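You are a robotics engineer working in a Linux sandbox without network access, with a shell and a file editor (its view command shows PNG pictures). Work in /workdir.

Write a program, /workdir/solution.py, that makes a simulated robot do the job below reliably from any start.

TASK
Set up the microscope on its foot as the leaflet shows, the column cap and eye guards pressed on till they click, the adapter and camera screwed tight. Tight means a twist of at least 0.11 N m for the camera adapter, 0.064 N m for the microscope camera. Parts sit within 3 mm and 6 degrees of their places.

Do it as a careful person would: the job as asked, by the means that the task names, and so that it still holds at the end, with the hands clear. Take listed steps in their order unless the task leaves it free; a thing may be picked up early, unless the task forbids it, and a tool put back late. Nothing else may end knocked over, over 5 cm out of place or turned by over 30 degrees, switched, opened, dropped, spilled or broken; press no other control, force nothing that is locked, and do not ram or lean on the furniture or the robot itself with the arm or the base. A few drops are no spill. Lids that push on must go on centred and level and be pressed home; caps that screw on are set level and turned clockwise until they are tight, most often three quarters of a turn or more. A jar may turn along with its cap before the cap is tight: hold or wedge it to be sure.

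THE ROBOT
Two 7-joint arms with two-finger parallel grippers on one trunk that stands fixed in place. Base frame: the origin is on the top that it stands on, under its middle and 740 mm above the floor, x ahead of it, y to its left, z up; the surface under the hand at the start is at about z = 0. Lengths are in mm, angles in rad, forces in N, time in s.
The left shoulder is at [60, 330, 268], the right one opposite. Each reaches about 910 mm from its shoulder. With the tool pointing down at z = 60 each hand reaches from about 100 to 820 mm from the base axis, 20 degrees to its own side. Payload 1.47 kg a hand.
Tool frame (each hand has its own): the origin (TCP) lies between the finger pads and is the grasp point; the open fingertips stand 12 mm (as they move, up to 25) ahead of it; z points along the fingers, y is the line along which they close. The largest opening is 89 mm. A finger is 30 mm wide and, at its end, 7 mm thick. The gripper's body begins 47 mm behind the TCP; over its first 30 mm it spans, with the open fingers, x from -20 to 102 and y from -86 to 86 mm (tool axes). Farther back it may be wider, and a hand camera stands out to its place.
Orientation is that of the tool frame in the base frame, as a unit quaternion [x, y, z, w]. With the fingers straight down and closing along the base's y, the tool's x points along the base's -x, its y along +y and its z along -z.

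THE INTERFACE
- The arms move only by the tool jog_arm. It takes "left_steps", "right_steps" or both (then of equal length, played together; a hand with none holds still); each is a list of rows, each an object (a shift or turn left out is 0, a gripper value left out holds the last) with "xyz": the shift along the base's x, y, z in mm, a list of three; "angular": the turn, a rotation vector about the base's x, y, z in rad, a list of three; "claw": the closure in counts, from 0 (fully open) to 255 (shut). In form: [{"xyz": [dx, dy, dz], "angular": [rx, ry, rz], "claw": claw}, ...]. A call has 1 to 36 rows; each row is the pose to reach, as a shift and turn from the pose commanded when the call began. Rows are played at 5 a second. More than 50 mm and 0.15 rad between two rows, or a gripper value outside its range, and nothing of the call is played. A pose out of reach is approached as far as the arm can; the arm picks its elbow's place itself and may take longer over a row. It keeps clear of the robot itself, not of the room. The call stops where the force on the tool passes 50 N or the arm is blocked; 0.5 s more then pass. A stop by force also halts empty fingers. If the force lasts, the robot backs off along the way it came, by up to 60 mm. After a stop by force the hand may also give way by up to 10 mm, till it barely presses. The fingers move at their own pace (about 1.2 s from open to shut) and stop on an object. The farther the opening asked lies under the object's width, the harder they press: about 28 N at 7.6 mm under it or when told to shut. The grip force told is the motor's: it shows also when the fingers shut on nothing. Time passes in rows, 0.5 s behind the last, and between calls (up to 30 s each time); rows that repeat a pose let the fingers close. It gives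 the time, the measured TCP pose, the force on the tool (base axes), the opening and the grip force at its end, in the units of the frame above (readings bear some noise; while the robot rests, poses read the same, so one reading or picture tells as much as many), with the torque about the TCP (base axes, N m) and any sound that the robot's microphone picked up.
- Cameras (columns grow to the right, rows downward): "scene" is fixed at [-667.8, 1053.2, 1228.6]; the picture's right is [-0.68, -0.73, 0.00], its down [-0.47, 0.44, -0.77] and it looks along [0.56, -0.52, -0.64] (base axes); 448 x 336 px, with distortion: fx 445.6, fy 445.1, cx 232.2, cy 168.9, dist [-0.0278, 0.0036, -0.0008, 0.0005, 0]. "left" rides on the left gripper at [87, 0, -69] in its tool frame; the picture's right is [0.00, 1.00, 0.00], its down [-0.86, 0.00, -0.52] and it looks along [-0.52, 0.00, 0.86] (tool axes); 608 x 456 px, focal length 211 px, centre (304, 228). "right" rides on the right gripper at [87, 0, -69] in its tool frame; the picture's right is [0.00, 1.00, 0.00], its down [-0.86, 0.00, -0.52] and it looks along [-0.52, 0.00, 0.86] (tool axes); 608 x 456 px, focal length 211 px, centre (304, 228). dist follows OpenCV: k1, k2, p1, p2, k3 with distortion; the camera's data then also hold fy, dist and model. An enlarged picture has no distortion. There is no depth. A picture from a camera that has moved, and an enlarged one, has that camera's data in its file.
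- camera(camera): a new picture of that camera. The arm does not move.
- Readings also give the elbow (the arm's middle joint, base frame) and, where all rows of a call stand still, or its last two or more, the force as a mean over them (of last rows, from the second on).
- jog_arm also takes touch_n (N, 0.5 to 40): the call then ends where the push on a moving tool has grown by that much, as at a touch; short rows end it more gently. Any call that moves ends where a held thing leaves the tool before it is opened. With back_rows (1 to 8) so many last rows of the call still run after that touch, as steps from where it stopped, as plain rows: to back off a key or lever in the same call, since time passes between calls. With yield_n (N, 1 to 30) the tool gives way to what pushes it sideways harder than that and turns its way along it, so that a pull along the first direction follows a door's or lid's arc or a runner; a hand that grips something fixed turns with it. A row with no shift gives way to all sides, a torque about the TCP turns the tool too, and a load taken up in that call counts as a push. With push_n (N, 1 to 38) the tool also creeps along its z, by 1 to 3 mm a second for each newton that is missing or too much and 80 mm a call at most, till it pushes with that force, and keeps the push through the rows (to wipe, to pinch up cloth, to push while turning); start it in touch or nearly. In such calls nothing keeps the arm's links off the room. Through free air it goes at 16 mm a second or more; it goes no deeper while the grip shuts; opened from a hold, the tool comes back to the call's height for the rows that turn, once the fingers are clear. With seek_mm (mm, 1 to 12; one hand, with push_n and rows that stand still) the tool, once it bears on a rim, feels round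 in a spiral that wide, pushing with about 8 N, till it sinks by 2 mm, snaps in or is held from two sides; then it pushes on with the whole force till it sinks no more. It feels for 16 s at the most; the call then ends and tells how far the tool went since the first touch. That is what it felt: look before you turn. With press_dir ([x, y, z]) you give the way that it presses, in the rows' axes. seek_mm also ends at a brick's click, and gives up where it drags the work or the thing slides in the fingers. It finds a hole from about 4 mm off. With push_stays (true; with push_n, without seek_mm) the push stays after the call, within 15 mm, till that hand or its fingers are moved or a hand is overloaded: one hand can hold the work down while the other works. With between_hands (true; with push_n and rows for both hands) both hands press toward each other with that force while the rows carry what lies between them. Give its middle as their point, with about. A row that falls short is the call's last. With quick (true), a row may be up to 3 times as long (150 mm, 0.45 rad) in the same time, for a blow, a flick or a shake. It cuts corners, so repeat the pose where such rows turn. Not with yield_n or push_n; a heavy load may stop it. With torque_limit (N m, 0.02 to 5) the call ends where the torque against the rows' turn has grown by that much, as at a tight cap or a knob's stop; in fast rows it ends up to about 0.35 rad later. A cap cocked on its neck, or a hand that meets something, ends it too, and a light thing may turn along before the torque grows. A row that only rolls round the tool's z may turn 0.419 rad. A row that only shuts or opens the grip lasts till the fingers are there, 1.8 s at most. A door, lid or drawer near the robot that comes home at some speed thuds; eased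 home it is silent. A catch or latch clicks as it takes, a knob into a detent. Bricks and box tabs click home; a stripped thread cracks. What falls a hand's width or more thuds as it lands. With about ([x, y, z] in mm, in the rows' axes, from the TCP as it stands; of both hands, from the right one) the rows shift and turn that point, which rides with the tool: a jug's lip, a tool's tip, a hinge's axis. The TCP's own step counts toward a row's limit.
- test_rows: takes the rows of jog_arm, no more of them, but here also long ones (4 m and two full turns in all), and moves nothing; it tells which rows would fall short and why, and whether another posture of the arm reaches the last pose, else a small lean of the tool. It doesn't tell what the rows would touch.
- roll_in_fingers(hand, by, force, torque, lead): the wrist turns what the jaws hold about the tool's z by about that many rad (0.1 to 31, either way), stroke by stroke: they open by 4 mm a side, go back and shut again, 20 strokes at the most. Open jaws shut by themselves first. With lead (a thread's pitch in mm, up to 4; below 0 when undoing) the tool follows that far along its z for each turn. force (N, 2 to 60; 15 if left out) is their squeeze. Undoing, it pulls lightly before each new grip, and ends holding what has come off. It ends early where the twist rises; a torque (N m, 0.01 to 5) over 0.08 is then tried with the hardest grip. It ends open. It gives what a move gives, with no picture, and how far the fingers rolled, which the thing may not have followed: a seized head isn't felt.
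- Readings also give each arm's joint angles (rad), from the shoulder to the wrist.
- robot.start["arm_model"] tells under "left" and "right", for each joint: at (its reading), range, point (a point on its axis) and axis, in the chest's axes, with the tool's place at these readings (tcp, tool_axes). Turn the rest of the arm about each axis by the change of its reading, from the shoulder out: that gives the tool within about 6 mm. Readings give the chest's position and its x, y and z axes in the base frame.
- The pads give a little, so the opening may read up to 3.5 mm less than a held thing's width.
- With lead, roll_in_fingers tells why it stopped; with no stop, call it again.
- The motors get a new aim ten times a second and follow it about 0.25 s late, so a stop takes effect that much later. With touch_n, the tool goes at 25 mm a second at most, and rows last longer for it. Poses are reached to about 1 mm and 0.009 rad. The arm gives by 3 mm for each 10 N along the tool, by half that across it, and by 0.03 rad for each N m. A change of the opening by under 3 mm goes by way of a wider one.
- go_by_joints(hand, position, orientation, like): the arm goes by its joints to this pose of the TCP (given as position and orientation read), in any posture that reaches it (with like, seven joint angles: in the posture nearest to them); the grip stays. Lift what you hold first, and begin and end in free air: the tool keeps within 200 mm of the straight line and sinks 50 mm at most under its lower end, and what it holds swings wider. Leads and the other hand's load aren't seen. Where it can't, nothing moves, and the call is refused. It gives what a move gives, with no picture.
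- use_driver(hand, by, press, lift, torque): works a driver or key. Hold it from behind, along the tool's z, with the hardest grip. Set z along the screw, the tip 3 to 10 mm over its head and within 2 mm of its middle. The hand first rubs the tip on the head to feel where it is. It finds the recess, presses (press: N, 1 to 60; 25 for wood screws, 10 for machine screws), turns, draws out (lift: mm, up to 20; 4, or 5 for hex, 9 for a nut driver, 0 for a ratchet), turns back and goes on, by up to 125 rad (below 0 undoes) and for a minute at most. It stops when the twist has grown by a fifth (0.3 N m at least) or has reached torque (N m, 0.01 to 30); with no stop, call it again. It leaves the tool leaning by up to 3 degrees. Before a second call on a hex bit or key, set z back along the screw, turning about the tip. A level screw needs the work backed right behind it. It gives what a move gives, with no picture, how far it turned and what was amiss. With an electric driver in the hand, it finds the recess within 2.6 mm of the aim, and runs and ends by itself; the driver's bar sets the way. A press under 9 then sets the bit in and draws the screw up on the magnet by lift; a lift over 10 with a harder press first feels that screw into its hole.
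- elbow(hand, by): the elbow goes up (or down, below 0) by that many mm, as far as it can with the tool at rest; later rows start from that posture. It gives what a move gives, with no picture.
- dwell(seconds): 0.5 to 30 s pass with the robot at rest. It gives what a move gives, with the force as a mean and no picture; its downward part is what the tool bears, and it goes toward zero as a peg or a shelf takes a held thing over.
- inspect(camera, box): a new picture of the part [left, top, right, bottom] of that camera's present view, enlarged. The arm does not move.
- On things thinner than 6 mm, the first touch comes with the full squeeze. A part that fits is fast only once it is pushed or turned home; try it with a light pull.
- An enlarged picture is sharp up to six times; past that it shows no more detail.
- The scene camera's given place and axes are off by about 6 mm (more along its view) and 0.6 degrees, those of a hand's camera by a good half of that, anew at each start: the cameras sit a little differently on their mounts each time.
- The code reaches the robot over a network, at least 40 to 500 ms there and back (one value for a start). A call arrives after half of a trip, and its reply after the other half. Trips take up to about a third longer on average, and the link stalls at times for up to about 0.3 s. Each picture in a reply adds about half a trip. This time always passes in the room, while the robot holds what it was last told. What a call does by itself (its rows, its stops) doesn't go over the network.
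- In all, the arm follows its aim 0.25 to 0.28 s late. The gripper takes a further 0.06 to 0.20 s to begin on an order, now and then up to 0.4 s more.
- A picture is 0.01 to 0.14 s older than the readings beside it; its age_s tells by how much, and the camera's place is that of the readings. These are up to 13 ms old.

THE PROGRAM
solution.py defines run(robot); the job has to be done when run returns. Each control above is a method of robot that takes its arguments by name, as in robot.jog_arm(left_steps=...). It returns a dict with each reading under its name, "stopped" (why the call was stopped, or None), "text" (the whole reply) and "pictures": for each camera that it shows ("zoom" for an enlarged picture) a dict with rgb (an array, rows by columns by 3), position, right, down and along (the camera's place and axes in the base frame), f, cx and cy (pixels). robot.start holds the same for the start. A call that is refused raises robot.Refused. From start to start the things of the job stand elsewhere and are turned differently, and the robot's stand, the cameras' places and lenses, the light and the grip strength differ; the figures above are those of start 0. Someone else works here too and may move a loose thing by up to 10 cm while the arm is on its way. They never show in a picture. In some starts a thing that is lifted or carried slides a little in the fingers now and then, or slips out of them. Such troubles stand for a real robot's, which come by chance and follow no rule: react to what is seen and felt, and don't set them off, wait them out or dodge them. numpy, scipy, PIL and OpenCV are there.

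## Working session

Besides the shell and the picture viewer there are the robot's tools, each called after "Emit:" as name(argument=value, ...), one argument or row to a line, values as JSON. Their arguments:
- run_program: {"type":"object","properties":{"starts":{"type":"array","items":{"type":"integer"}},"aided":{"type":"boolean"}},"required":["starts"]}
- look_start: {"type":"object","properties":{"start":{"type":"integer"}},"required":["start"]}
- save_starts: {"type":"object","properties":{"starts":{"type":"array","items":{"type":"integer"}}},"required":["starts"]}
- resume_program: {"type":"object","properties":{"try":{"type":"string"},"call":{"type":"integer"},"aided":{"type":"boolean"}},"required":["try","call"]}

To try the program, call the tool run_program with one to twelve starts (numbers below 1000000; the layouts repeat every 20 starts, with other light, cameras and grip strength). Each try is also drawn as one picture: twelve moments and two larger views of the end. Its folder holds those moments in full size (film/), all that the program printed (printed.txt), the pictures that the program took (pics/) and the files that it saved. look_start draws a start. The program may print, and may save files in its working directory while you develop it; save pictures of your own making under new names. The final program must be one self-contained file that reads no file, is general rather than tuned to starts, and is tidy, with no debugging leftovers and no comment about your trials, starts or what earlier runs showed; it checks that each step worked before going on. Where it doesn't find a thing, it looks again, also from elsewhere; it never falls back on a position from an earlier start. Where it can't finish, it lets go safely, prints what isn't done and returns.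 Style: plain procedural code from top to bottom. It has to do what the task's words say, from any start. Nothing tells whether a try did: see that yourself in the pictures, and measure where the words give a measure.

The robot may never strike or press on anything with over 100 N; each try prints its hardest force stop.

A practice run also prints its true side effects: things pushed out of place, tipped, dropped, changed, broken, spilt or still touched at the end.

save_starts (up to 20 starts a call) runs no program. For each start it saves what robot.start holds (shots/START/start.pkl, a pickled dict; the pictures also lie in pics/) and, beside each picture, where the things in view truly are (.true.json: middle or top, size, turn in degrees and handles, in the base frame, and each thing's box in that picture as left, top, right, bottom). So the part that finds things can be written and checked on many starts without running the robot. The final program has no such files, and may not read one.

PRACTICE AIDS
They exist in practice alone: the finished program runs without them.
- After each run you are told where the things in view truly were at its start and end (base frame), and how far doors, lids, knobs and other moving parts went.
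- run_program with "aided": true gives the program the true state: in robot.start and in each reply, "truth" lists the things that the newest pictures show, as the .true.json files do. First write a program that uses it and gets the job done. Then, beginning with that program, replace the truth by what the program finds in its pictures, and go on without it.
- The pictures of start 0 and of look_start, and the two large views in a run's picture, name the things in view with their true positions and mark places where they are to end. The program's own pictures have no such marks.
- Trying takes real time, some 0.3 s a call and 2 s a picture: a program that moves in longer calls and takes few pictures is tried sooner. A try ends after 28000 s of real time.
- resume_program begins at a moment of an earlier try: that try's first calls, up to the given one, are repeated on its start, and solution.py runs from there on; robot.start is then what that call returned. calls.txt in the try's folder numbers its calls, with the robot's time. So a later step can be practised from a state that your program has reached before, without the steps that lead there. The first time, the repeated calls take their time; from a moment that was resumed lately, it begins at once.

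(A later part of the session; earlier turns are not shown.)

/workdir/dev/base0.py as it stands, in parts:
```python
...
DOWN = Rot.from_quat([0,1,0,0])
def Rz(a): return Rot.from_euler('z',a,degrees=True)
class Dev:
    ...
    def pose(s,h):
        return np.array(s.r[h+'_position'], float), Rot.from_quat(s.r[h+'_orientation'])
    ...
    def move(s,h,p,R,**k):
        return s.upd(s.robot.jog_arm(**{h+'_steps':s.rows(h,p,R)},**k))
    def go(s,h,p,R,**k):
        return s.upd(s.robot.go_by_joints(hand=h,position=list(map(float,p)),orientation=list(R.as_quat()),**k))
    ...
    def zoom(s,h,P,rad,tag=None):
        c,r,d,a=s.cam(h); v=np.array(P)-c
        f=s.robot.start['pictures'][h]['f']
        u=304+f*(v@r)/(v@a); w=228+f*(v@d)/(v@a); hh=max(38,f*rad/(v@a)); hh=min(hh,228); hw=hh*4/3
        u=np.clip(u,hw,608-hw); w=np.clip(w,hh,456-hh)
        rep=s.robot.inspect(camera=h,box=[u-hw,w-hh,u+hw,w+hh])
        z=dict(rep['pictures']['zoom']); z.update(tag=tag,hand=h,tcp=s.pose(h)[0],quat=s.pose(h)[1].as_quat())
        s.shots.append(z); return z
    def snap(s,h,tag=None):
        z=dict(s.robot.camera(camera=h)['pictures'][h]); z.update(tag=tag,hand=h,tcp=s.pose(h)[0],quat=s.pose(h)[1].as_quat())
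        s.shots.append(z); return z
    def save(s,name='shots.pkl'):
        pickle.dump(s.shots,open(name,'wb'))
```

```bash
cd /workdir; d=$(ls -d runs/* | tail -1); ls $d; cut -c1-900 $d/printed.txt | sed 's/.truth.*//' | head -60
```

```text
calls.txt
film
film.png
pics
printed.txt
shots.pkl
solution.py
{"name": "microscope foot", "centre": [370.0, 150.0, 39.0], "size": [164.0, 220.0, 78.0], "yaw": -90.0, "tilt": 0, "foot_top_z": [0.0, 78.0]}
{'stopped': None, 'text': 'right hand would fall short: row 2, 3 (row 2: the arm is stretched; short by 318.0 mm and 0.0 rad; another posture of the arm reaches the last pose)', 'right hand would fall short': 'row 2, 3 (row 2: the arm is stretched; short by 318.0 mm and 0.0 rad; another posture of the arm reaches the last pose)', 
{'stopped': None, 'text': 'every row is in reach', 'every row is in reach': '', 
{'stopped': None, 'text': 'right hand would fall short: row 1 (row 1: joint 7 at its end (1 is at the shoulder); short by 2.0 mm and 0.105 rad; another posture of the arm reaches the last pose)', 'right hand would fall short': 'row 1 (row 1: joint 7 at its end (1 is at the shoulder); short by 2.0 mm and 0.105 rad; another posture of the arm reaches the last pose)', 
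{'stopped': None, 'text': 'every row is in reach', 'every row is in reach': '', 
{'stopped': None, 'text': 'right hand would fall short: row 1 (row 1: the arm is stretched; short by 119.0 mm and 0.0 rad; no clear posture reaches the last pose from here)', 'right hand would fall short': 'row 1 (row 1: the arm is stretched; short by 119.0 mm and 0.0 rad; no clear posture reaches the last pose from here)', 
{'stopped': None, 'text': 'time: 2.8\nleft_position: [328.9, 373.9, 355.1]\nleft_orientation: [0.0, 1.0, 0.0, 0.0]\nleft_ft_force: [1.4, 0.2, 0.5]\nleft_wrist_torque: [0.02, -0.04, -0.03]\nleft_finger_gap: 88.8\nleft_grasp_force: 0.0\nleft_joint angles: [-0.887, -0.805, 0.438, 2.255, 0.311, 1.637, 2.59]\nleft_elbow: [-36.1, 177.2, 504.5]\nright_position: [299.6, -200.1, 299.4]\nright_orientation: [0.866, 0.5, 0.001, 0.0]\nright_ft_force: [-0.1, 0.0, -0.2]\nright_wrist_torque: [0.0, -0.01, 0.01]\nright_finger_gap: 88.7\nright_grasp_force: 0.1\nright_joint angles: [-0.344, -0.902, 0.553, 2.423, 0.424, 1.541, -1.038]\nright_elbow: [-120.4, -236.5, 487.9]\nchest position: [0.1, -0.0, 267.9]\nchest axes: [[1.0, -0.0001, 0.0], [0.0001, 1.0, 0.0], [0.0, 0.0, 1.0]]', 'time': 2.8, 'left_position': [328.9, 373.9, 355.1], 'left_orientation': [0.0, 1.0, 0.0, 0.0], 'left_ft_force': [1.4, 0.2, 0.5], '
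{'stopped': None, 'text': 'time: 5.9\nleft_position: [328.9, 373.9, 355.1]\nleft_orientation: [0.0, 1.0, 0.0, 0.0]\nleft_ft_force: [-0.5, 0.0, 0.0]\nleft_wrist_torque: [-0.01, 0.01, 0.01]\nleft_finger_gap: 88.8\nleft_grasp_force: 0.0\nleft_joint angles: [-0.887, -0.805, 0.438, 2.255, 0.311, 1.637, 2.59]\nleft_elbow: [-37.3, 181.9, 505.0]\nright_position: [300.0, -200.3, 299.5]\nright_orientation: [0.866, -0.5, 0.0, 0.001]\nright_ft_force: [-0.4, 0.0, -0.2]\nright_wrist_torque: [0.0, 0.02, 0.03]\nright_finger_gap: 88.7\nright_grasp_force: 0.0\nright_joint angles: [-0.426, -0.937, 0.595, 2.414, 0.466, 1.574, 1.004]\nright_elbow: [-119.1, -213.8, 474.9]\nchest position: [0.1, -0.0, 267.9]\nchest axes: [[1.0, 0.0, 0.0], [0.0, 1.0, 0.0], [0.0, 0.0, 1.0]]', 'time': 5.9, 'left_position': [328.9, 373.9, 355.1], 'left_orientation': [0.0, 1.0, 0.0, 0.0], 'left_ft_force': [-0.5, 0.0, 0.0], 'left_wr
time: 7.5
left_position: [328.9, 373.9, 355.1]
left_orientation: [0.0, 1.0, 0.0, 0.0]
left_ft_force: [0.4, -0.1, 0.1]
left_wrist_torque: [0.0, -0.02, 0.0]
left_finger_gap: 88.8
left_grasp_force: 0.1
left_joint angles: [-0.887, -0.805, 0.438, 2.255, 0.311, 1.637, 2.59]
left_elbow: [-37.3, 181.9, 505.0]
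right_position: [300.0, -200.5, 300.2]
right_orientation: [0.867, -0.499, 0.0, 0.001]
right_ft_force: [-0.1, 0.5, 0.5]
right_wrist_torque: [0.02, 0.02, -0.02]
right_finger_gap: 88.7
right_grasp_force: 0.0
right_joint angles: [0.374, -0.721, 0.087, 2.443, 0.058, 1.421, 1.477]
right_elbow: [-85.3, -381.1, 522.3]
chest position: [0.1, -0.0, 267.9]
chest axes: [[1.0, 0.0001, 0.0], [-0.0001, 1.0, 0.0], [0.0, 0.0, 1.0]]
time: 9.1
left_position: [328.9, 373.9, 355.1]
left_orientation: [0.0, 1.0, 0.0, 0.0]
left_ft_force: [-0.2, -0.4, -0.9]
left_mean force: [-0.04, 0.22, 0.09]
left_wrist_torque: [0.02, 0.0, 0.01]
left_finger_gap: 88.8
left_grasp_force: 0.2
left_joint angles: [-0.887, -0.805, 0.438, 2.255, 0.311, 1.637, 2.59]
left_elbow: [-37.7, 179.3, 504.9]
right_position: [300.0, -200.4, 300.2]
right_orientation: [0.867, -0.499, 0.0, 0.001]
right_ft_force: [-0.1, -1.1, -0.7]
right_mean force: [-0.04, -0.09, -0.08]
right_wrist_torque: [0.01, 0.01, -0.04]
right_finger_gap: 88.7
right_grasp_force: 0.1
right_joint angles: [0.372, -0.723, 0.089, 2.443, 0.059, 1.421, 1.475]
right_elbow: [-85.0, -384.0, 521.7]
chest position: [0.1, -0.0, 267.9]
chest axes: [[1.0, 0.0, 0.0], [0.0, 1.0, 0.0], [0.0, 0.0, 1.0]]
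time: 10.9
left_position: [328.9, 373.9, 355.1]
left_orientation: [0.0, 1.0, 0.0, 0.0]
left_ft_force: [-0.1, -0.2, -1.1]
left_mean force: [0.05, -0.06, 0.0]
left_wrist_torque: [0.03, 0.0, 0.0]
left_finger_gap: 88.8
left_grasp_force: 0.0
left_joint angles: [-0.887, -0.805, 0.438, 2.255, 0.311, 1.637, 2.59]
left_elbow: [-35.6, 177.1, 504.2]
right_position: [300.0, -200.5, 300.1]
right_orientation: [0.867, -0.499, 0.0, 0.001]
```

```bash
cd /workdir; cat dev/base0.py - > solution.py <<'E'
def run(robot):
    d=Dev(robot)
    T=[t for t in robot.start['truth']]
    T.append(dict(name='microscope camera',centre=[300,-170,20],size=[46,46,40],yaw=0))
    log=open('log.txt','w')
    col=np.array([628,376.])
    park={'left':[150,600,350],'right':[150,-600,350]}
    for h in ('left','right'):
        o='right' if h=='left' else 'left'
        d.go(o,park[o],DOWN)
        for i,t in enumerate(T):
            c=np.array(t['centre'],float)
            if (c[1]>100)!=(h=='left'): continue
            rad=np.linalg.norm(t['size'])*0.5
            for az,th in ((0,0),(0,45),(90,45),(180,45),(270,45)):
                a=t['yaw']+az
                if th==0: a=np.degrees(np.arctan2(c[1]-(330 if h=='left' else -330),c[0]-60))
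                u=np.array([np.cos(np.radians(a)),np.sin(np.radians(a)),0])
                for z in (140,230):
                    H=z+69-c[2]
                    p=c-u*H*np.tan(np.radians(th))+u*87; p[2]=z
                    if z<200 and (np.linalg.norm(p[:2]-col)<190 or p[0]>520): continue
                    break
                if p[0]>640: continue
                try:
                    p0,R0=d.pose(h)
                    if p0[2]<290: d.move(h,[p0[0],p0[1],300],R0)
                    d.go(h,[p[0],p[1],300],Rz(a)*DOWN)
                    d.move(h,p,Rz(a)*DOWN)
                    d.zoom(h,c,rad,(i,t['name'],az,th))
                    if th==0: d.snap(h,(i,'wide'))
                    print(i,t['name'],az,th,d.r['stopped'],file=log)
                except robot.Refused as e:
                    print(i,t['name'],az,'refused',e,file=log)
        p0,R0=d.pose(h)
        d.move(h,[p0[0],p0[1],300],R0)
    d.save()
E
```

```text
(no output)
```

Emit:
run_program(
  starts=[0],
  aided=true,
)

```text
start 0: the program ran to its end; ended at 450 s after 317 calls; force stops 0; side effects: none; picture: runs/006_start0/film.png
truly, at the start (base frame, mm): microscope foot middle [370.0, 150.0, 39.0], turned -90.0 degrees; board clamp middle [391.0, 311.0, 8.0], turned -48.0 degrees; practice board middle [272.0, 405.0, 14.0], turned -90.0 degrees; spot lamp middle [237.0, 310.0, 34.0], turned 9.0 degrees; spot lamp middle [472.0, 434.0, 34.0], turned 157.0 degrees; microscope column middle [628.0, 376.0, 97.0], turned 4.0 degrees; spacer sleeve middle [379.0, 538.0, 18.0], turned -127.0 degrees; focus bracket middle [575.0, 251.0, 32.0], turned 100.0 degrees; zoom body middle [153.0, 190.0, 48.0], turned 173.0 degrees; prism head middle [443.0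, -68.0, 35.0], turned 63.0 degrees; microscope eyepiece middle [225.0, 5.0, 25.0], turned -176.0 degrees; microscope eyepiece middle [452.0, -213.0, 25.0], turned 121.0 degrees; column cap middle [509.0, 363.0, 7.0], turned -41.0 degrees; eye guard middle [175.0, 74.0, 7.0], turned 180.0 degrees; eye guard middle [134.0, -257.0, 7.0], turned -137.0 degrees; camera adapter middle [341.0, -53.0, 18.0], turned -91.0 degrees
truly, at the end (base frame, mm): microscope foot middle [370.0, 150.0, 39.0], turned -90.0 degrees; board clamp middle [391.0, 311.0, 8.0], turned -48.0 degrees; practice board middle [272.0, 405.0, 14.0], turned -90.0 degrees; spot lamp middle [237.0, 310.0, 34.0], turned 9.0 degrees; spot lamp middle [472.0, 434.0, 34.0], turned 157.0 degrees; microscope column middle [628.0, 376.0, 97.0], turned 4.0 degrees; spacer sleeve middle [379.0, 538.0, 18.0], turned -127.0 degrees; focus bracket middle [575.0, 251.0, 32.0], turned 100.0 degrees; zoom body middle [153.0, 190.0, 48.0], turned 173.0 degrees; prism head middle [443.0, -68.0, 35.0], turned 63.0 degrees; microscope eyepiece middle [225.0, 5.0, 25.0], turned -176.0 degrees; microscope eyepiece middle [452.0, -213.0, 25.0], turned 121.0 degrees; column cap middle [509.0, 363.0, 7.0], turned -41.0 degrees; eye guard middle [175.0, 74.0, 7.0], turned 180.0 degrees; eye guard middle [134.0, -257.0, 7.0], turned -137.0 degrees; camera adapter middle [341.0, -53.0, 18.0], turned -91.0 degrees
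```

```bash
cd /workdir; d=$(ls -d runs/* | tail -1); ls $d; grep -v None $d/log.txt
```

```text
calls.txt
film
film.png
log.txt
pics
printed.txt
shots.pkl
solution.py
3 spot lamp 0 refused it found no way there; nothing moved
10 microscope eyepiece 90 refused it found no way there; nothing moved
13 eye guard 0 refused it found no way there; nothing moved
13 eye guard 90 refused it found no way there; nothing moved
14 eye guard 180 refused it found no way there; nothing moved
```

```bash
cd /workdir; cat > dev/sheet.py <<'E'
import pickle,sys,numpy as np,cv2
def sheet(ims,cols,path,scale=1.0,labels=None):
    h,w=ims[0].shape[:2]; h=int(h*scale); w=int(w*scale)
    W=np.zeros((h*((len(ims)+cols-1)//cols),w*cols,3),np.uint8)
    for k,im in enumerate(ims):
        im=cv2.resize(np.ascontiguousarray(im),(w,h),interpolation=cv2.INTER_AREA)
        if labels: cv2.putText(im,str(labels[k]),(4,14),0,0.45,(255,255,0),1)
        W[h*(k//cols):h*(k//cols+1),w*(k%cols):w*(k%cols+1)]=im
    cv2.imwrite(path,W[...,::-1])
E
python3 - <<'E'
import sys; sys.path.insert(0,'dev')
from sheet import *
S=pickle.load(open('runs/006_start0/shots.pkl','rb'))
for n,ids in (('a',[0,1,2]),('b',[4,5,6]),('c',[7,8,9]),('d',[10,12,14,15])):
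    L=[s for s in S if s['tag'][0] in ids and s['tag'][1]!='wide']
    sheet([s['rgb'][::-1,::-1][:,76:532] for s in L],5,f'v/parts_{n}.png',0.85,[s['tag'] for s in L])
E
```

```text
(no output)
```

View /workdir/v/parts_a.png

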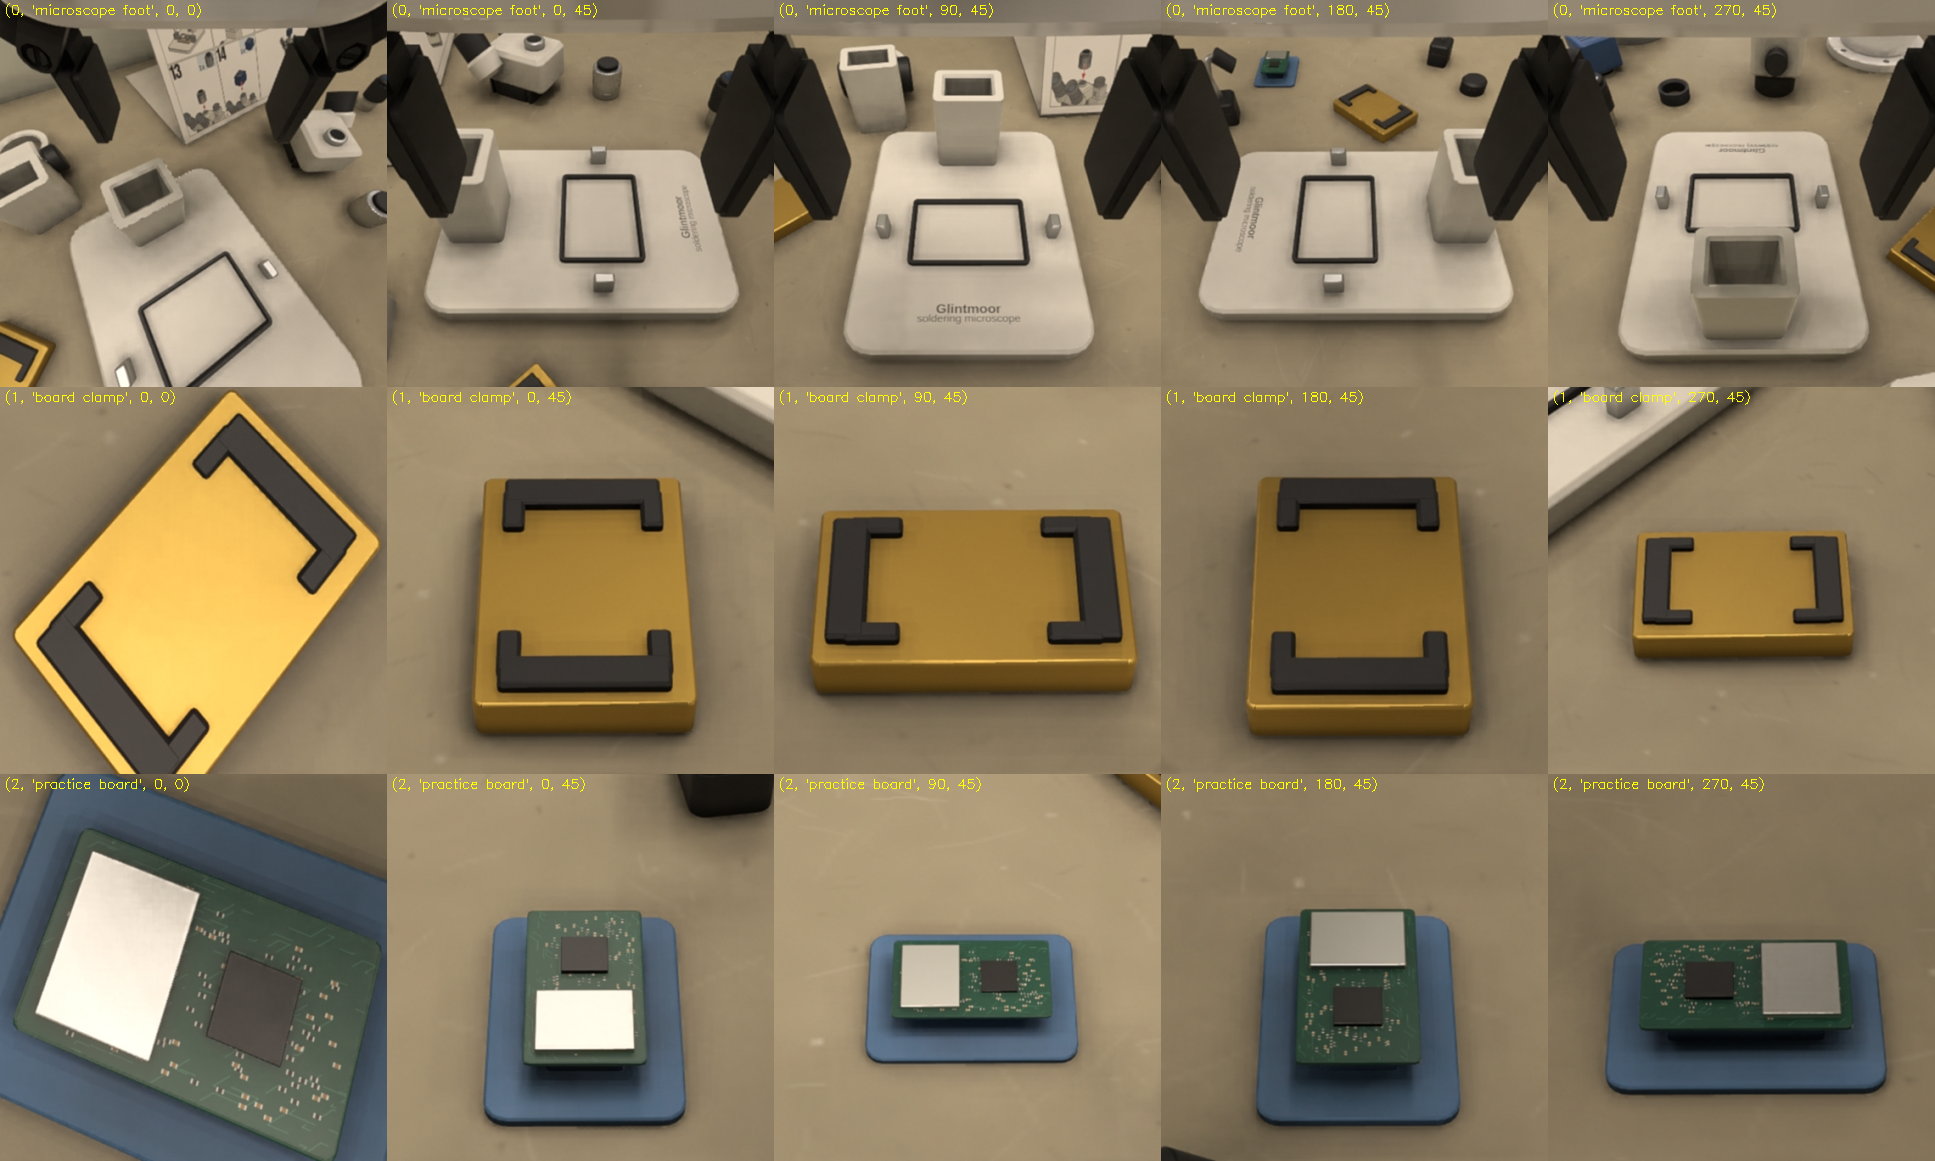

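View /workdir/v/parts_b.png

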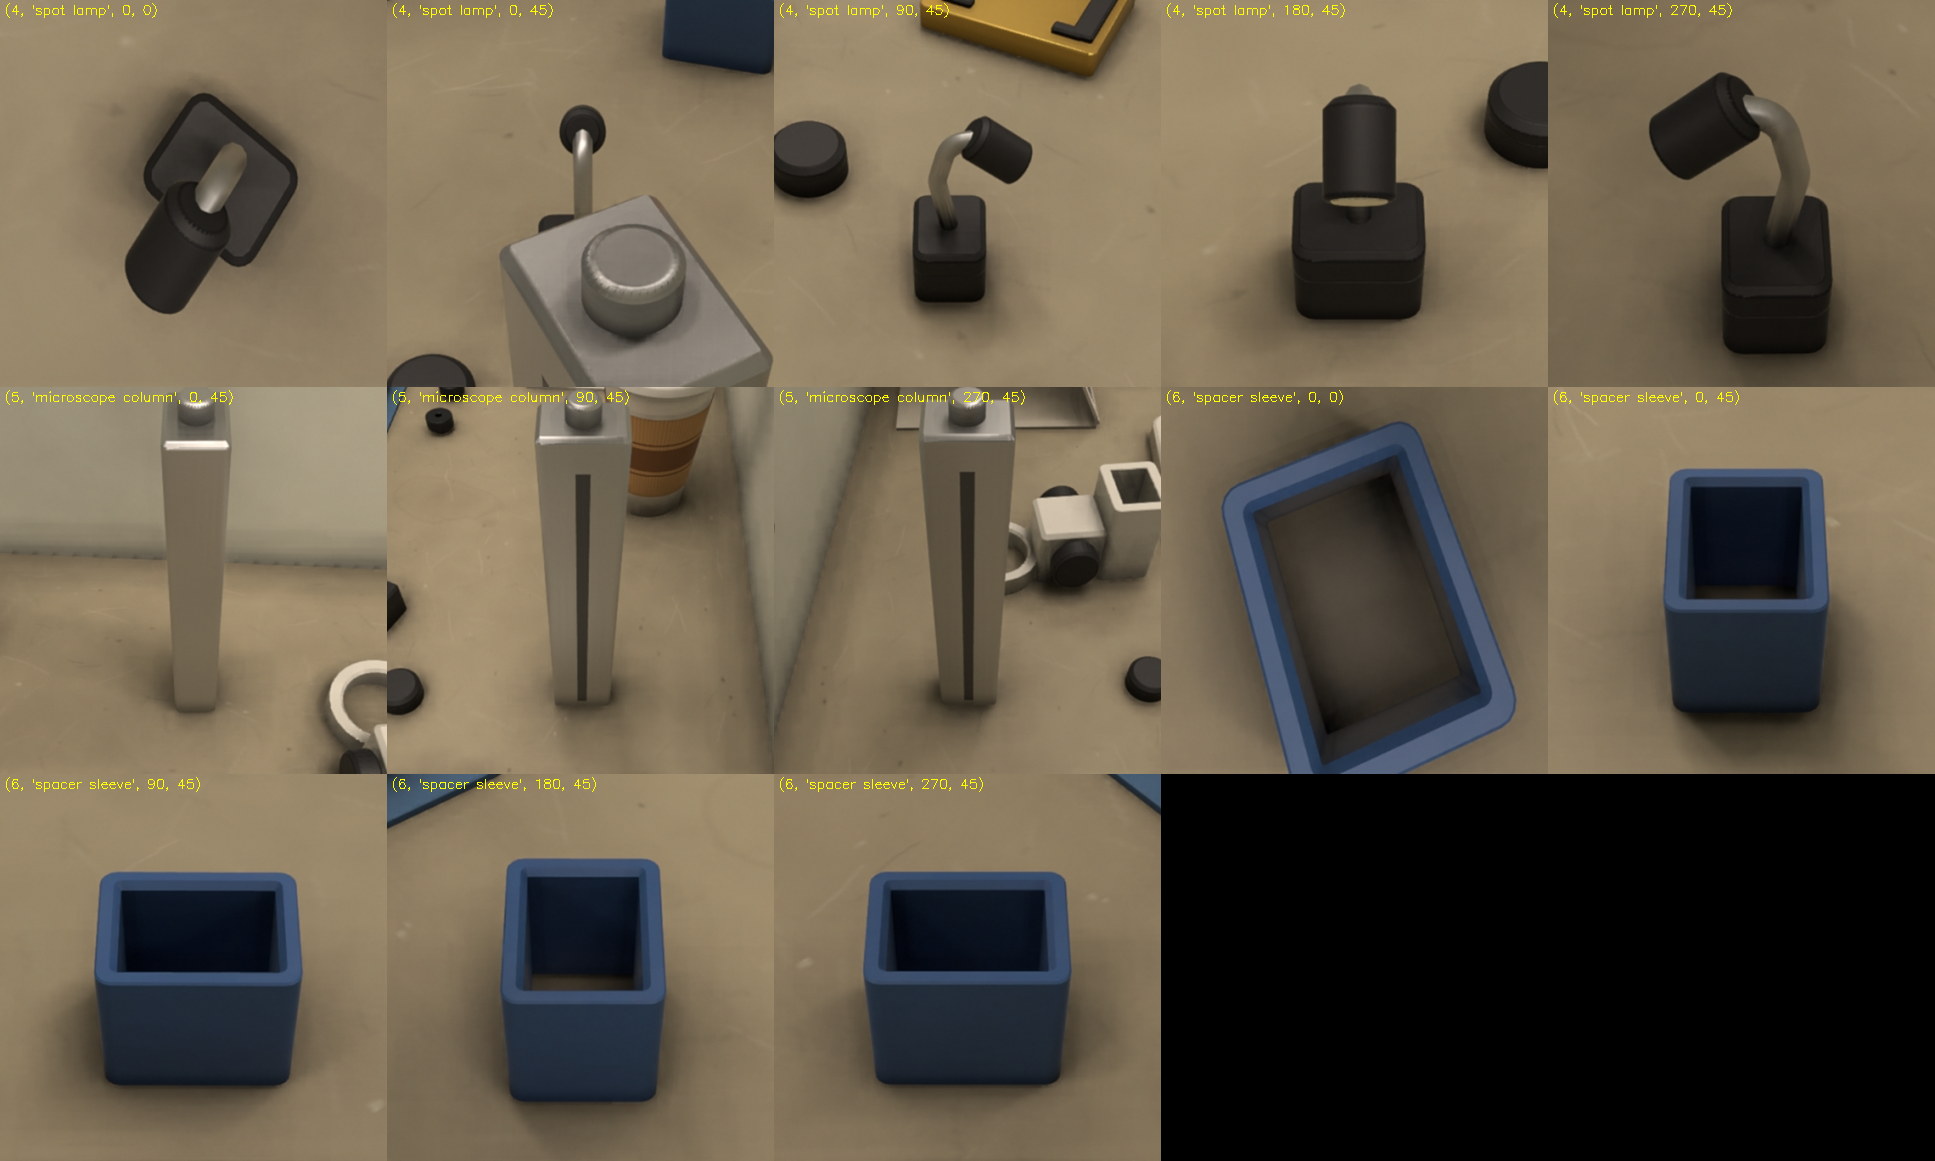

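View /workdir/v/parts_c.png

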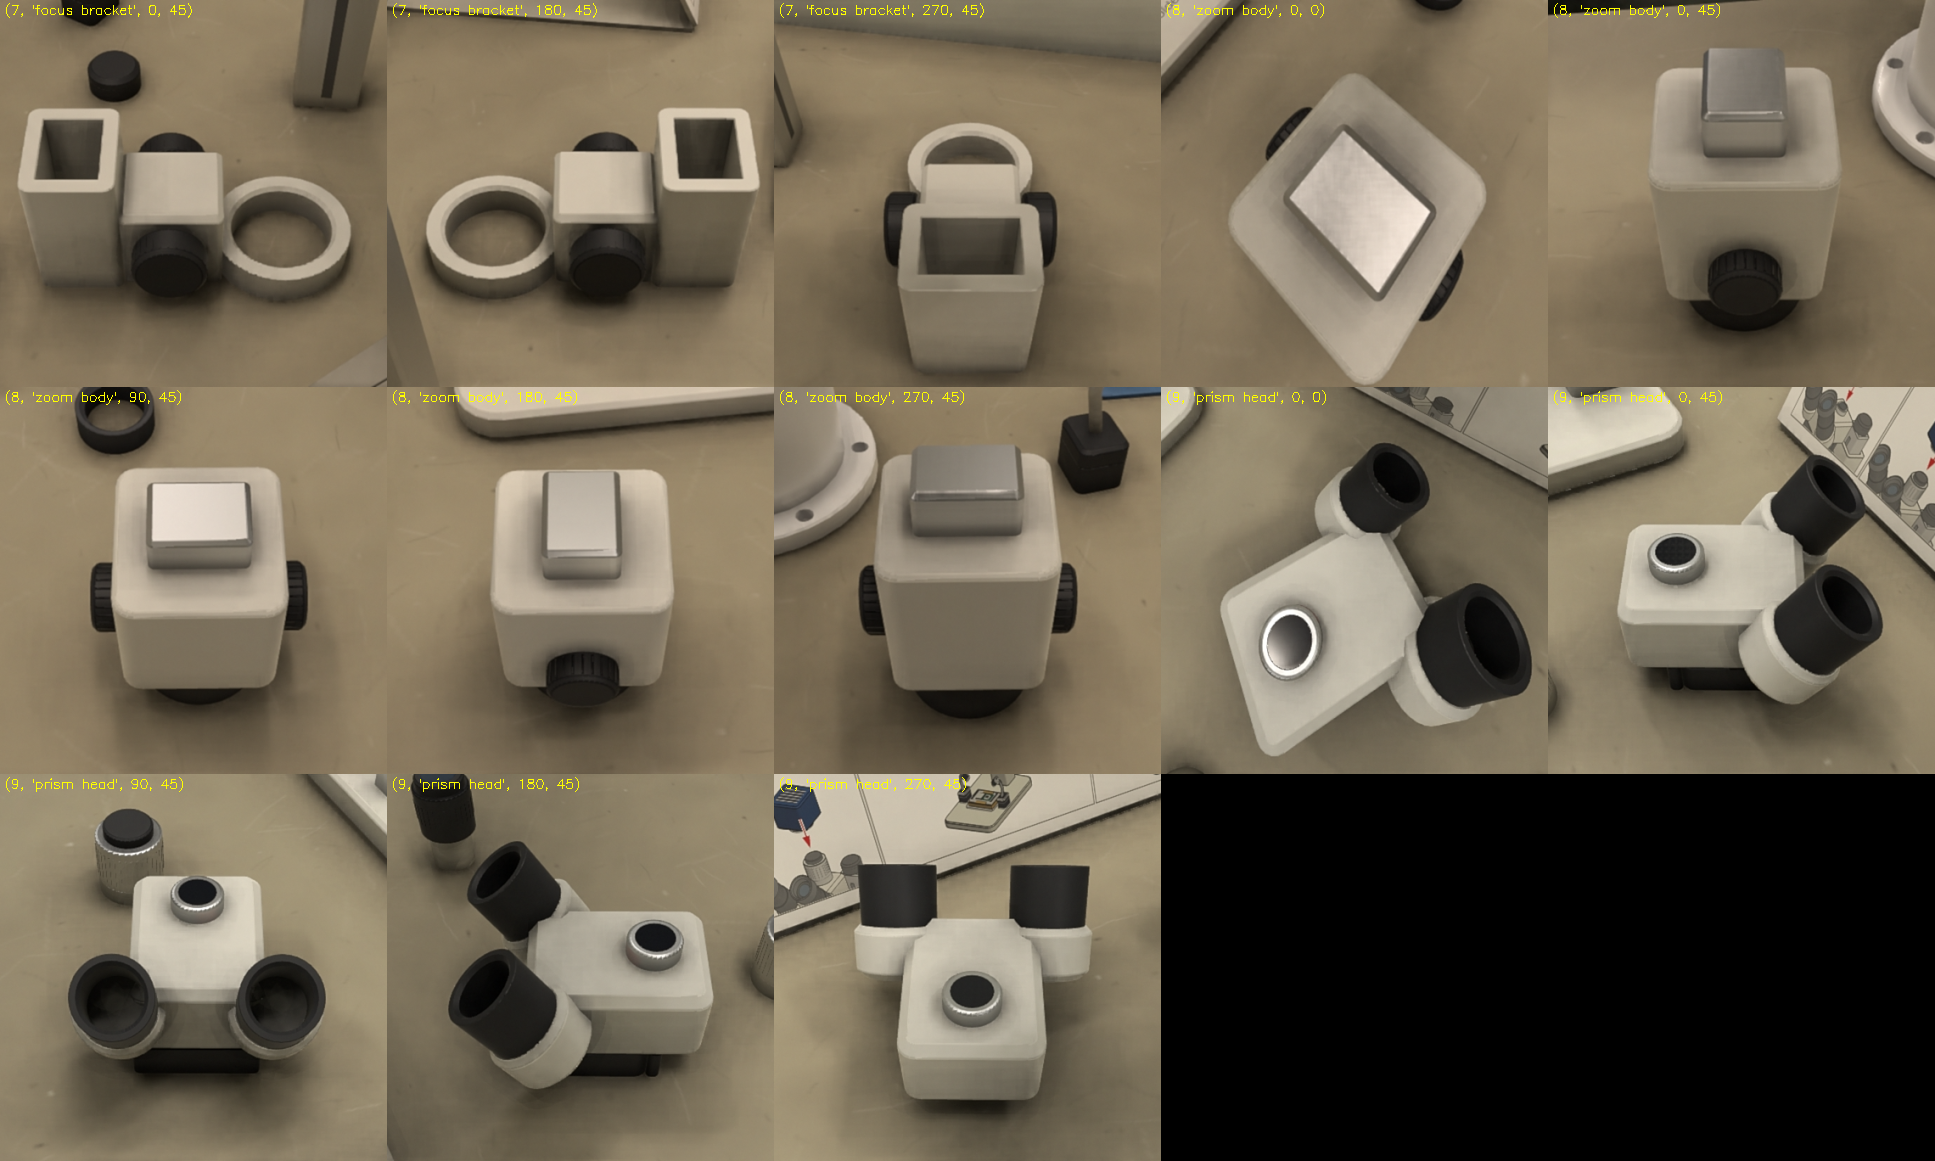

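View /workdir/v/parts_d.png

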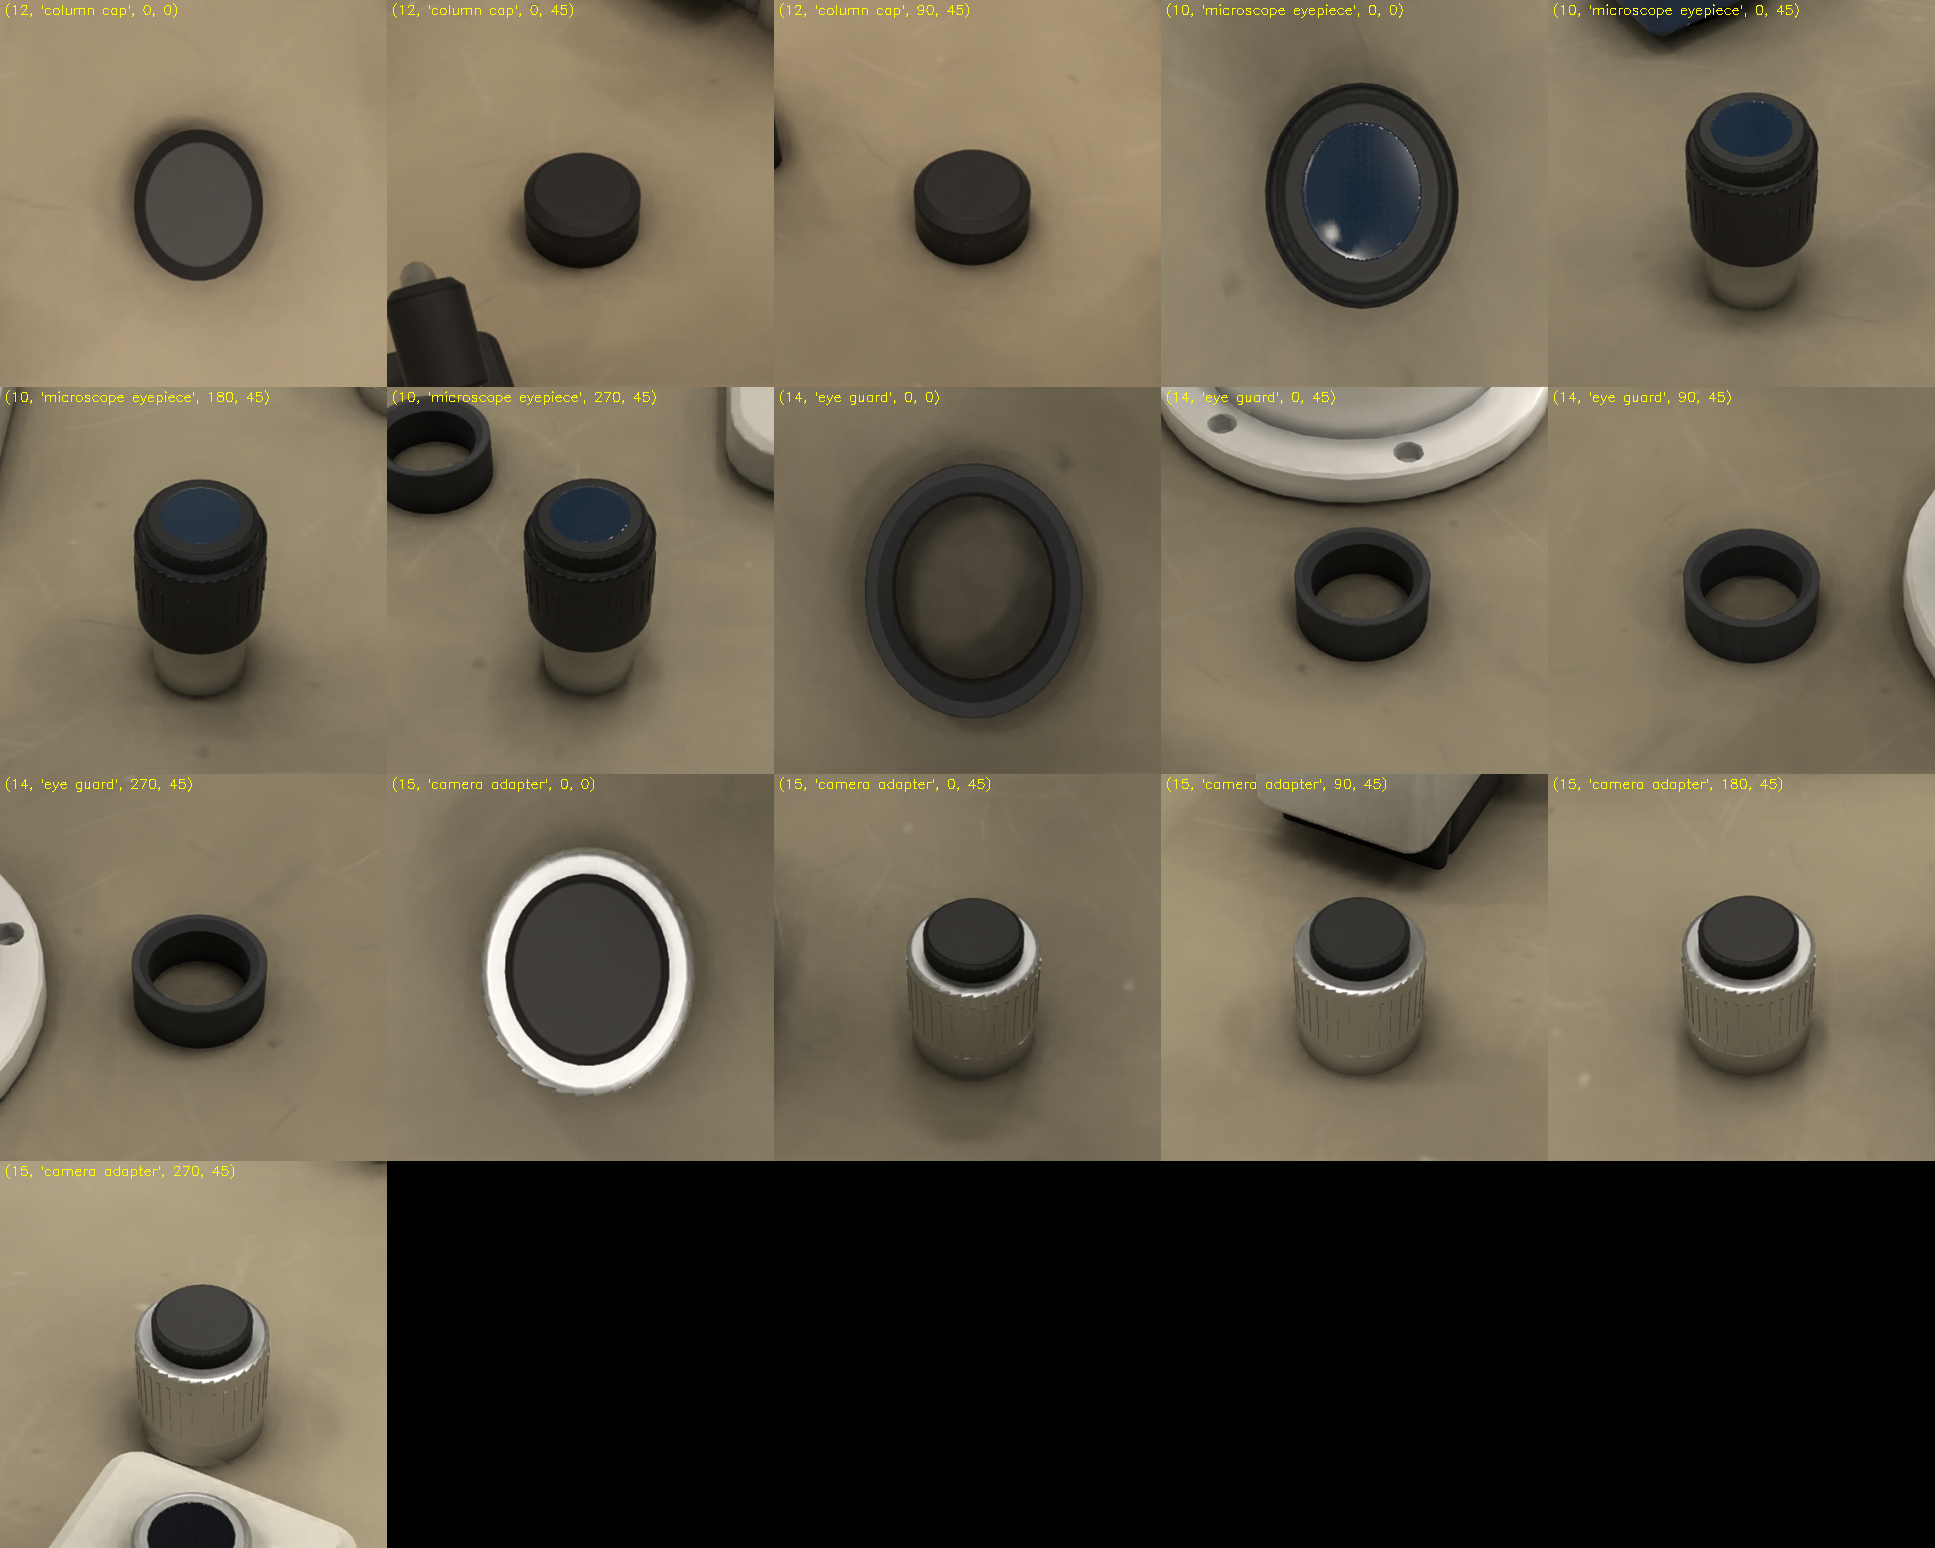

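```bash
cd /workdir
cat > dev/geo.py <<'E'
import numpy as np, cv2
from scipy.spatial.transform import Rotation as Rot

def frame(xyz=(0, 0, 0), yaw=0.0, rot=None):
    T = np.eye(4)
    T[:3, :3] = Rot.from_euler('z', yaw, degrees=True).as_matrix()
    if rot is not None:
        T[:3, :3] = T[:3, :3] @ Rot.from_rotvec(rot, degrees=True).as_matrix()
    T[:3, 3] = xyz
    return T
def inv(T):
    U = np.eye(4); U[:3,:3] = T[:3,:3].T; U[:3,3] = -T[:3,:3].T @ T[:3,3]
    return U
def carry(T, P): return np.asarray(P, float) @ T[:3, :3].T + T[:3, 3]
def unit(v): return v / (np.linalg.norm(v, axis=-1, keepdims=True) + 1e-12)
def nudge(d):
    T = np.eye(4); T[:3,:3] = Rot.from_rotvec(d[3:6]).as_matrix(); T[:3,3] = d[:3]
    return T

def outline(w, d, r, z, n=9):
    a = (np.arange(4)[:, None] + np.linspace(0, 1, n)) * np.pi / 2
    r = min(max(r, 0.05), w / 2 - 1e-3, d / 2 - 1e-3)
    x = np.array([1, -1, -1, 1])[:, None] * (w / 2 - r) + r * np.cos(a)
    y = np.array([1, 1, -1, -1])[:, None] * (d / 2 - r) + r * np.sin(a)
    return np.stack([x.ravel(), y.ravel(), np.full(4 * n, float(z))], 1)

def solid(shade, w, d, z0, z1, r=99., bevel=0., foot=None, hole=None, at=np.eye(4), counts=None):
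    foot = bevel if foot is None else foot
    r = min(r, w / 2, d / 2)
    rings = [(w - 2 * foot, d - 2 * foot, r - foot, z0)] if foot else []
    rings += [(w, d, r, z0 + foot), (w, d, r, z1 - bevel)]
    if bevel: rings.append((w - 2 * bevel, d - 2 * bevel, r - bevel, z1))
    if hole:
        hw, hd, hr, lead, depth = hole
        hr = min(hr, hw/2, hd/2)
        rings += [(hw + 2 * lead, hd + 2 * lead, hr + lead, z1), (hw, hd, hr, z1 - lead), (hw, hd, hr, z1 - depth)]
    V = np.array([outline(*ring) for ring in rings])
    along = np.roll(V, -1, 1) - V
    up = V[1:] - V[:-1]
    N = unit(np.cross(along[:-1] + along[1:], up))
    flat = np.zeros((1,) + N.shape[1:]); flat[..., 2] = 1
    M = np.concatenate([-flat, N, flat])
    start = np.concatenate([V.reshape(-1, 3), V[:-1].reshape(-1, 3)])
    step = np.concatenate([along.reshape(-1, 3), up.reshape(-1, 3)])
    n1 = np.concatenate([M[:-1].reshape(-1, 3), N.reshape(-1, 3)])
    n2 = np.concatenate([M[1:].reshape(-1, 3), np.roll(N, 1, 1).reshape(-1, 3)])
    if counts is None:
        counts = np.floor(np.linalg.norm(step, axis=1) / 2.0 + (np.arange(len(step)) * 0.618) % 1).astype(int)
        counts[np.linalg.norm(step, axis=1) < 0.1] = 0
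    k = np.repeat(np.arange(len(step)), counts)
    s = (np.concatenate([np.arange(c) for c in counts]) + 0.5) / counts[k]
    R = at[:3, :3]
    return dict(shade=shade, at=at, size=(w, d, r, z0, z1), hole=hole, counts=counts,
                P=carry(at, start[k] + s[:, None] * step[k]), t=unit(step[k]) @ R.T, n1=n1[k] @ R.T, n2=n2[k] @ R.T)

SIDES = np.stack([np.cos(np.arange(8) * np.pi / 8), np.sin(np.arange(8) * np.pi / 8), np.zeros(8)], 1)
SLABS = np.vstack([SIDES, [0, 0, 1]])
def span(eye, P, w, d, r, z0, z1):
    r = min(r, w/2, d/2)
    half = np.append(np.abs(SIDES[:, :2]) @ [w / 2 - r, d / 2 - r] + r, (z1 - z0) / 2)
    o = SLABS @ (eye - [0, 0, (z0 + z1) / 2])
    v = (P - eye) @ SLABS.T
    v[np.abs(v) < 1e-9] = 1e-9
    a, b = (-half - o) / v, (half - o) / v
    return np.minimum(a, b).max(1), np.maximum(a, b).min(1)

def hidden(s, eye, P, shrink=0.):
    U = inv(s['at']); eye, P = carry(U, eye), carry(U, P)
    w, d, r, z0, z1 = s['size']
    a, b = span(eye, P, w - 2*shrink, d - 2*shrink, r, z0 + shrink, z1 - shrink)
    b = np.minimum(b, 1); a = np.maximum(a, 0)
    hit = a < b
    if s['hole']:
        hw, hd, hr, lead, depth = s['hole']
        c, e = span(eye, P, hw + 0.6, hd + 0.6, hr, z1 - depth - 0.3, z1 + 1)
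        hit &= ~((c <= a) & (e >= b))
    return hit

def visible(model, T, eye, others=()):
    e = carry(inv(T), eye); out = []
    for i, s in enumerate(model):
        v = unit(e - s['P'])
        f1, f2 = (s['n1'] * v).sum(1), (s['n2'] * v).sum(1)
        rim = (f1 > 0) != (f2 > 0)
        keep = rim | ((f1 > 0) & ((s['n1'] * s['n2']).sum(1) < 0.85))
        k = np.flatnonzero(keep)
        P = s['P'][k]; ok = np.ones(len(k), bool)
        for j, o in enumerate(model):
            if j != i: ok &= ~hidden(o, e, P, 0.1)
            elif s['hole']:
                z = carry(inv(s['at']), P)
                inner = (np.abs(z[:,0]) < s['hole'][0]/2+0.1) & (np.abs(z[:,1]) < s['hole'][1]/2+0.1) & (np.hypot(z[:,0],z[:,1]) < (s['hole'][0]/2+0.1 if s['hole'][2]>50 else 1e9))
                ok &= ~(inner & hidden(o, e, P, 0.1))
        for m, U in others:
            W = inv(U) @ T
            for o in m: ok &= ~hidden(o, carry(W, e), carry(W, P), -1)
        out.append((i, k[ok], rim[k[ok]]))
    return out

def gather(model, vis, key):
    return np.concatenate([model[i][key][k] for i, k, _ in vis])

def cam_frame(pic):
    T = np.eye(4); T[:3,:3] = Rot.from_matrix(np.stack([pic['right'], pic['down'], pic['along']], 1)).as_matrix(); T[:3,3] = pic['position']
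    return T
def project(pic, C, P, fs=1.0):
    q = carry(inv(C), P)
    return q[..., :2] / q[..., 2:] * pic['f'] * fs + [pic['cx'] - .5, pic['cy'] - .5], q[..., 2]

def find_edges(img, uv, nrm, reach):
    n = int(np.ceil(reach)) + 2
    s = np.arange(-n, n + 1, dtype=np.float32)
    tan = np.stack([-nrm[:, 1], nrm[:, 0]], 1)
    prof = 0
    for t in (-2, 0, 2):
        m = (uv[:, None] + tan[:, None] * t + nrm[:, None] * s[None, :, None]).astype(np.float32)
        prof = prof + cv2.remap(img, m[..., 0], m[..., 1], cv2.INTER_LINEAR, borderMode=cv2.BORDER_REPLICATE) / 3
    g = np.linalg.norm(prof[:, 2:] - prof[:, :-2], axis=2)
    level = prof[:, 1:-1].mean(2) + 40
    rel = (g / level)[:, 1:-1]
    peak = (g[:, 1:-1] >= g[:, :-2]) & (g[:, 1:-1] > g[:, 2:]) & (rel > 0.035)
    d = s[2:-2]
    val = peak * np.sqrt(rel) * np.exp(-(d / reach) ** 2 * 1.2)
    k = val.argmax(1); i = np.arange(len(k))
    a, b, c = g[i, k], g[i, k + 1], g[i, k + 2]
    off = d[k] + 0.5 * (a - c) / np.minimum(a - 2 * b + c, -1e-6)
    ok = val[i, k] > 0
    return np.where(ok, off, 0), np.where(ok, np.minimum(rel[i, k] / 0.25, 1), 0)
E
cat > dev/grid.py <<'E'
import sys; sys.path.insert(0,'dev')
from geo import *
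import pickle
def ortho(s,C,T,plane,rng,sc=5,step=10):
    # plane: function (a,b)->local xyz
    a=np.arange(rng[0],rng[1],1/sc); b=np.arange(rng[3],rng[2],-1/sc)
    A,B=np.meshgrid(a,b); P=carry(T,np.stack(plane(A,B),-1))
    uv,_=project(s,C,P)
    im=cv2.remap(s['rgb'],uv[...,0].astype(np.float32),uv[...,1].astype(np.float32),cv2.INTER_CUBIC)
    im=(255*(im/255.)**0.75).astype(np.uint8); g=im.copy()
    for x in range(int(np.ceil(rng[0]/step))*step,int(rng[1]),step):
        u=int(round((x-rng[0])*sc)); cv2.line(g,(u,0),(u,g.shape[0]),(0,255,255),1); cv2.putText(im,str(x),(u+1,10),0,.35,(255,255,0)); cv2.putText(g,str(x),(u+1,10),0,.35,(255,255,0))
    for y in range(int(np.ceil(rng[2]/step))*step,int(rng[3]),step):
        v=int(round((rng[3]-y)*sc)); cv2.line(g,(0,v),(g.shape[1],v),(0,255,255),1); cv2.putText(im,str(y),(1,v-1),0,.35,(255,255,0)); cv2.putText(g,str(y),(1,v-1),0,.35,(255,255,0))
    return cv2.addWeighted(im,.7,g,.3,0)
def hcat(L):
    h=max(i.shape[0] for i in L)
    return np.hstack([np.pad(i,((0,h-i.shape[0]),(0,4),(0,0))) for i in L])
def vcat(L):
    w=max(i.shape[1] for i in L)
    return np.vstack([np.pad(i,((0,4),(0,w-i.shape[1]),(0,0))) for i in L])
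E
python3 - <<'E'
import sys; sys.path.insert(0,'dev')
from grid import *
S={s['tag'][:1]+s['tag'][2:]:s for s in pickle.load(open('runs/006_start0/shots.pkl','rb'))}
F=frame((370,150,0),-90); Cl=frame((391,311,0),-48); B=frame((272,405,0),-90)
xy=lambda z:(lambda a,b:(a,b,a*0+z))
def o(k,T,pl,rng,sc): return ortho(S[k],cam_frame(S[k]),T,pl,rng,sc)
im=hcat([o((0,90,45),F,xy(14),(-90,90,-120,120),3.5),o((0,270,45),F,xy(14),(-90,90,-120,120),3.5),vcat([o((1,90,45),Cl,xy(15),(-45,45,-35,35),6),o((2,0,0),B,xy(13.5),(-45,45,-35,35),6)])])
cv2.imwrite('v/o.png',im[...,::-1])
E
```

```text
(no output)
```

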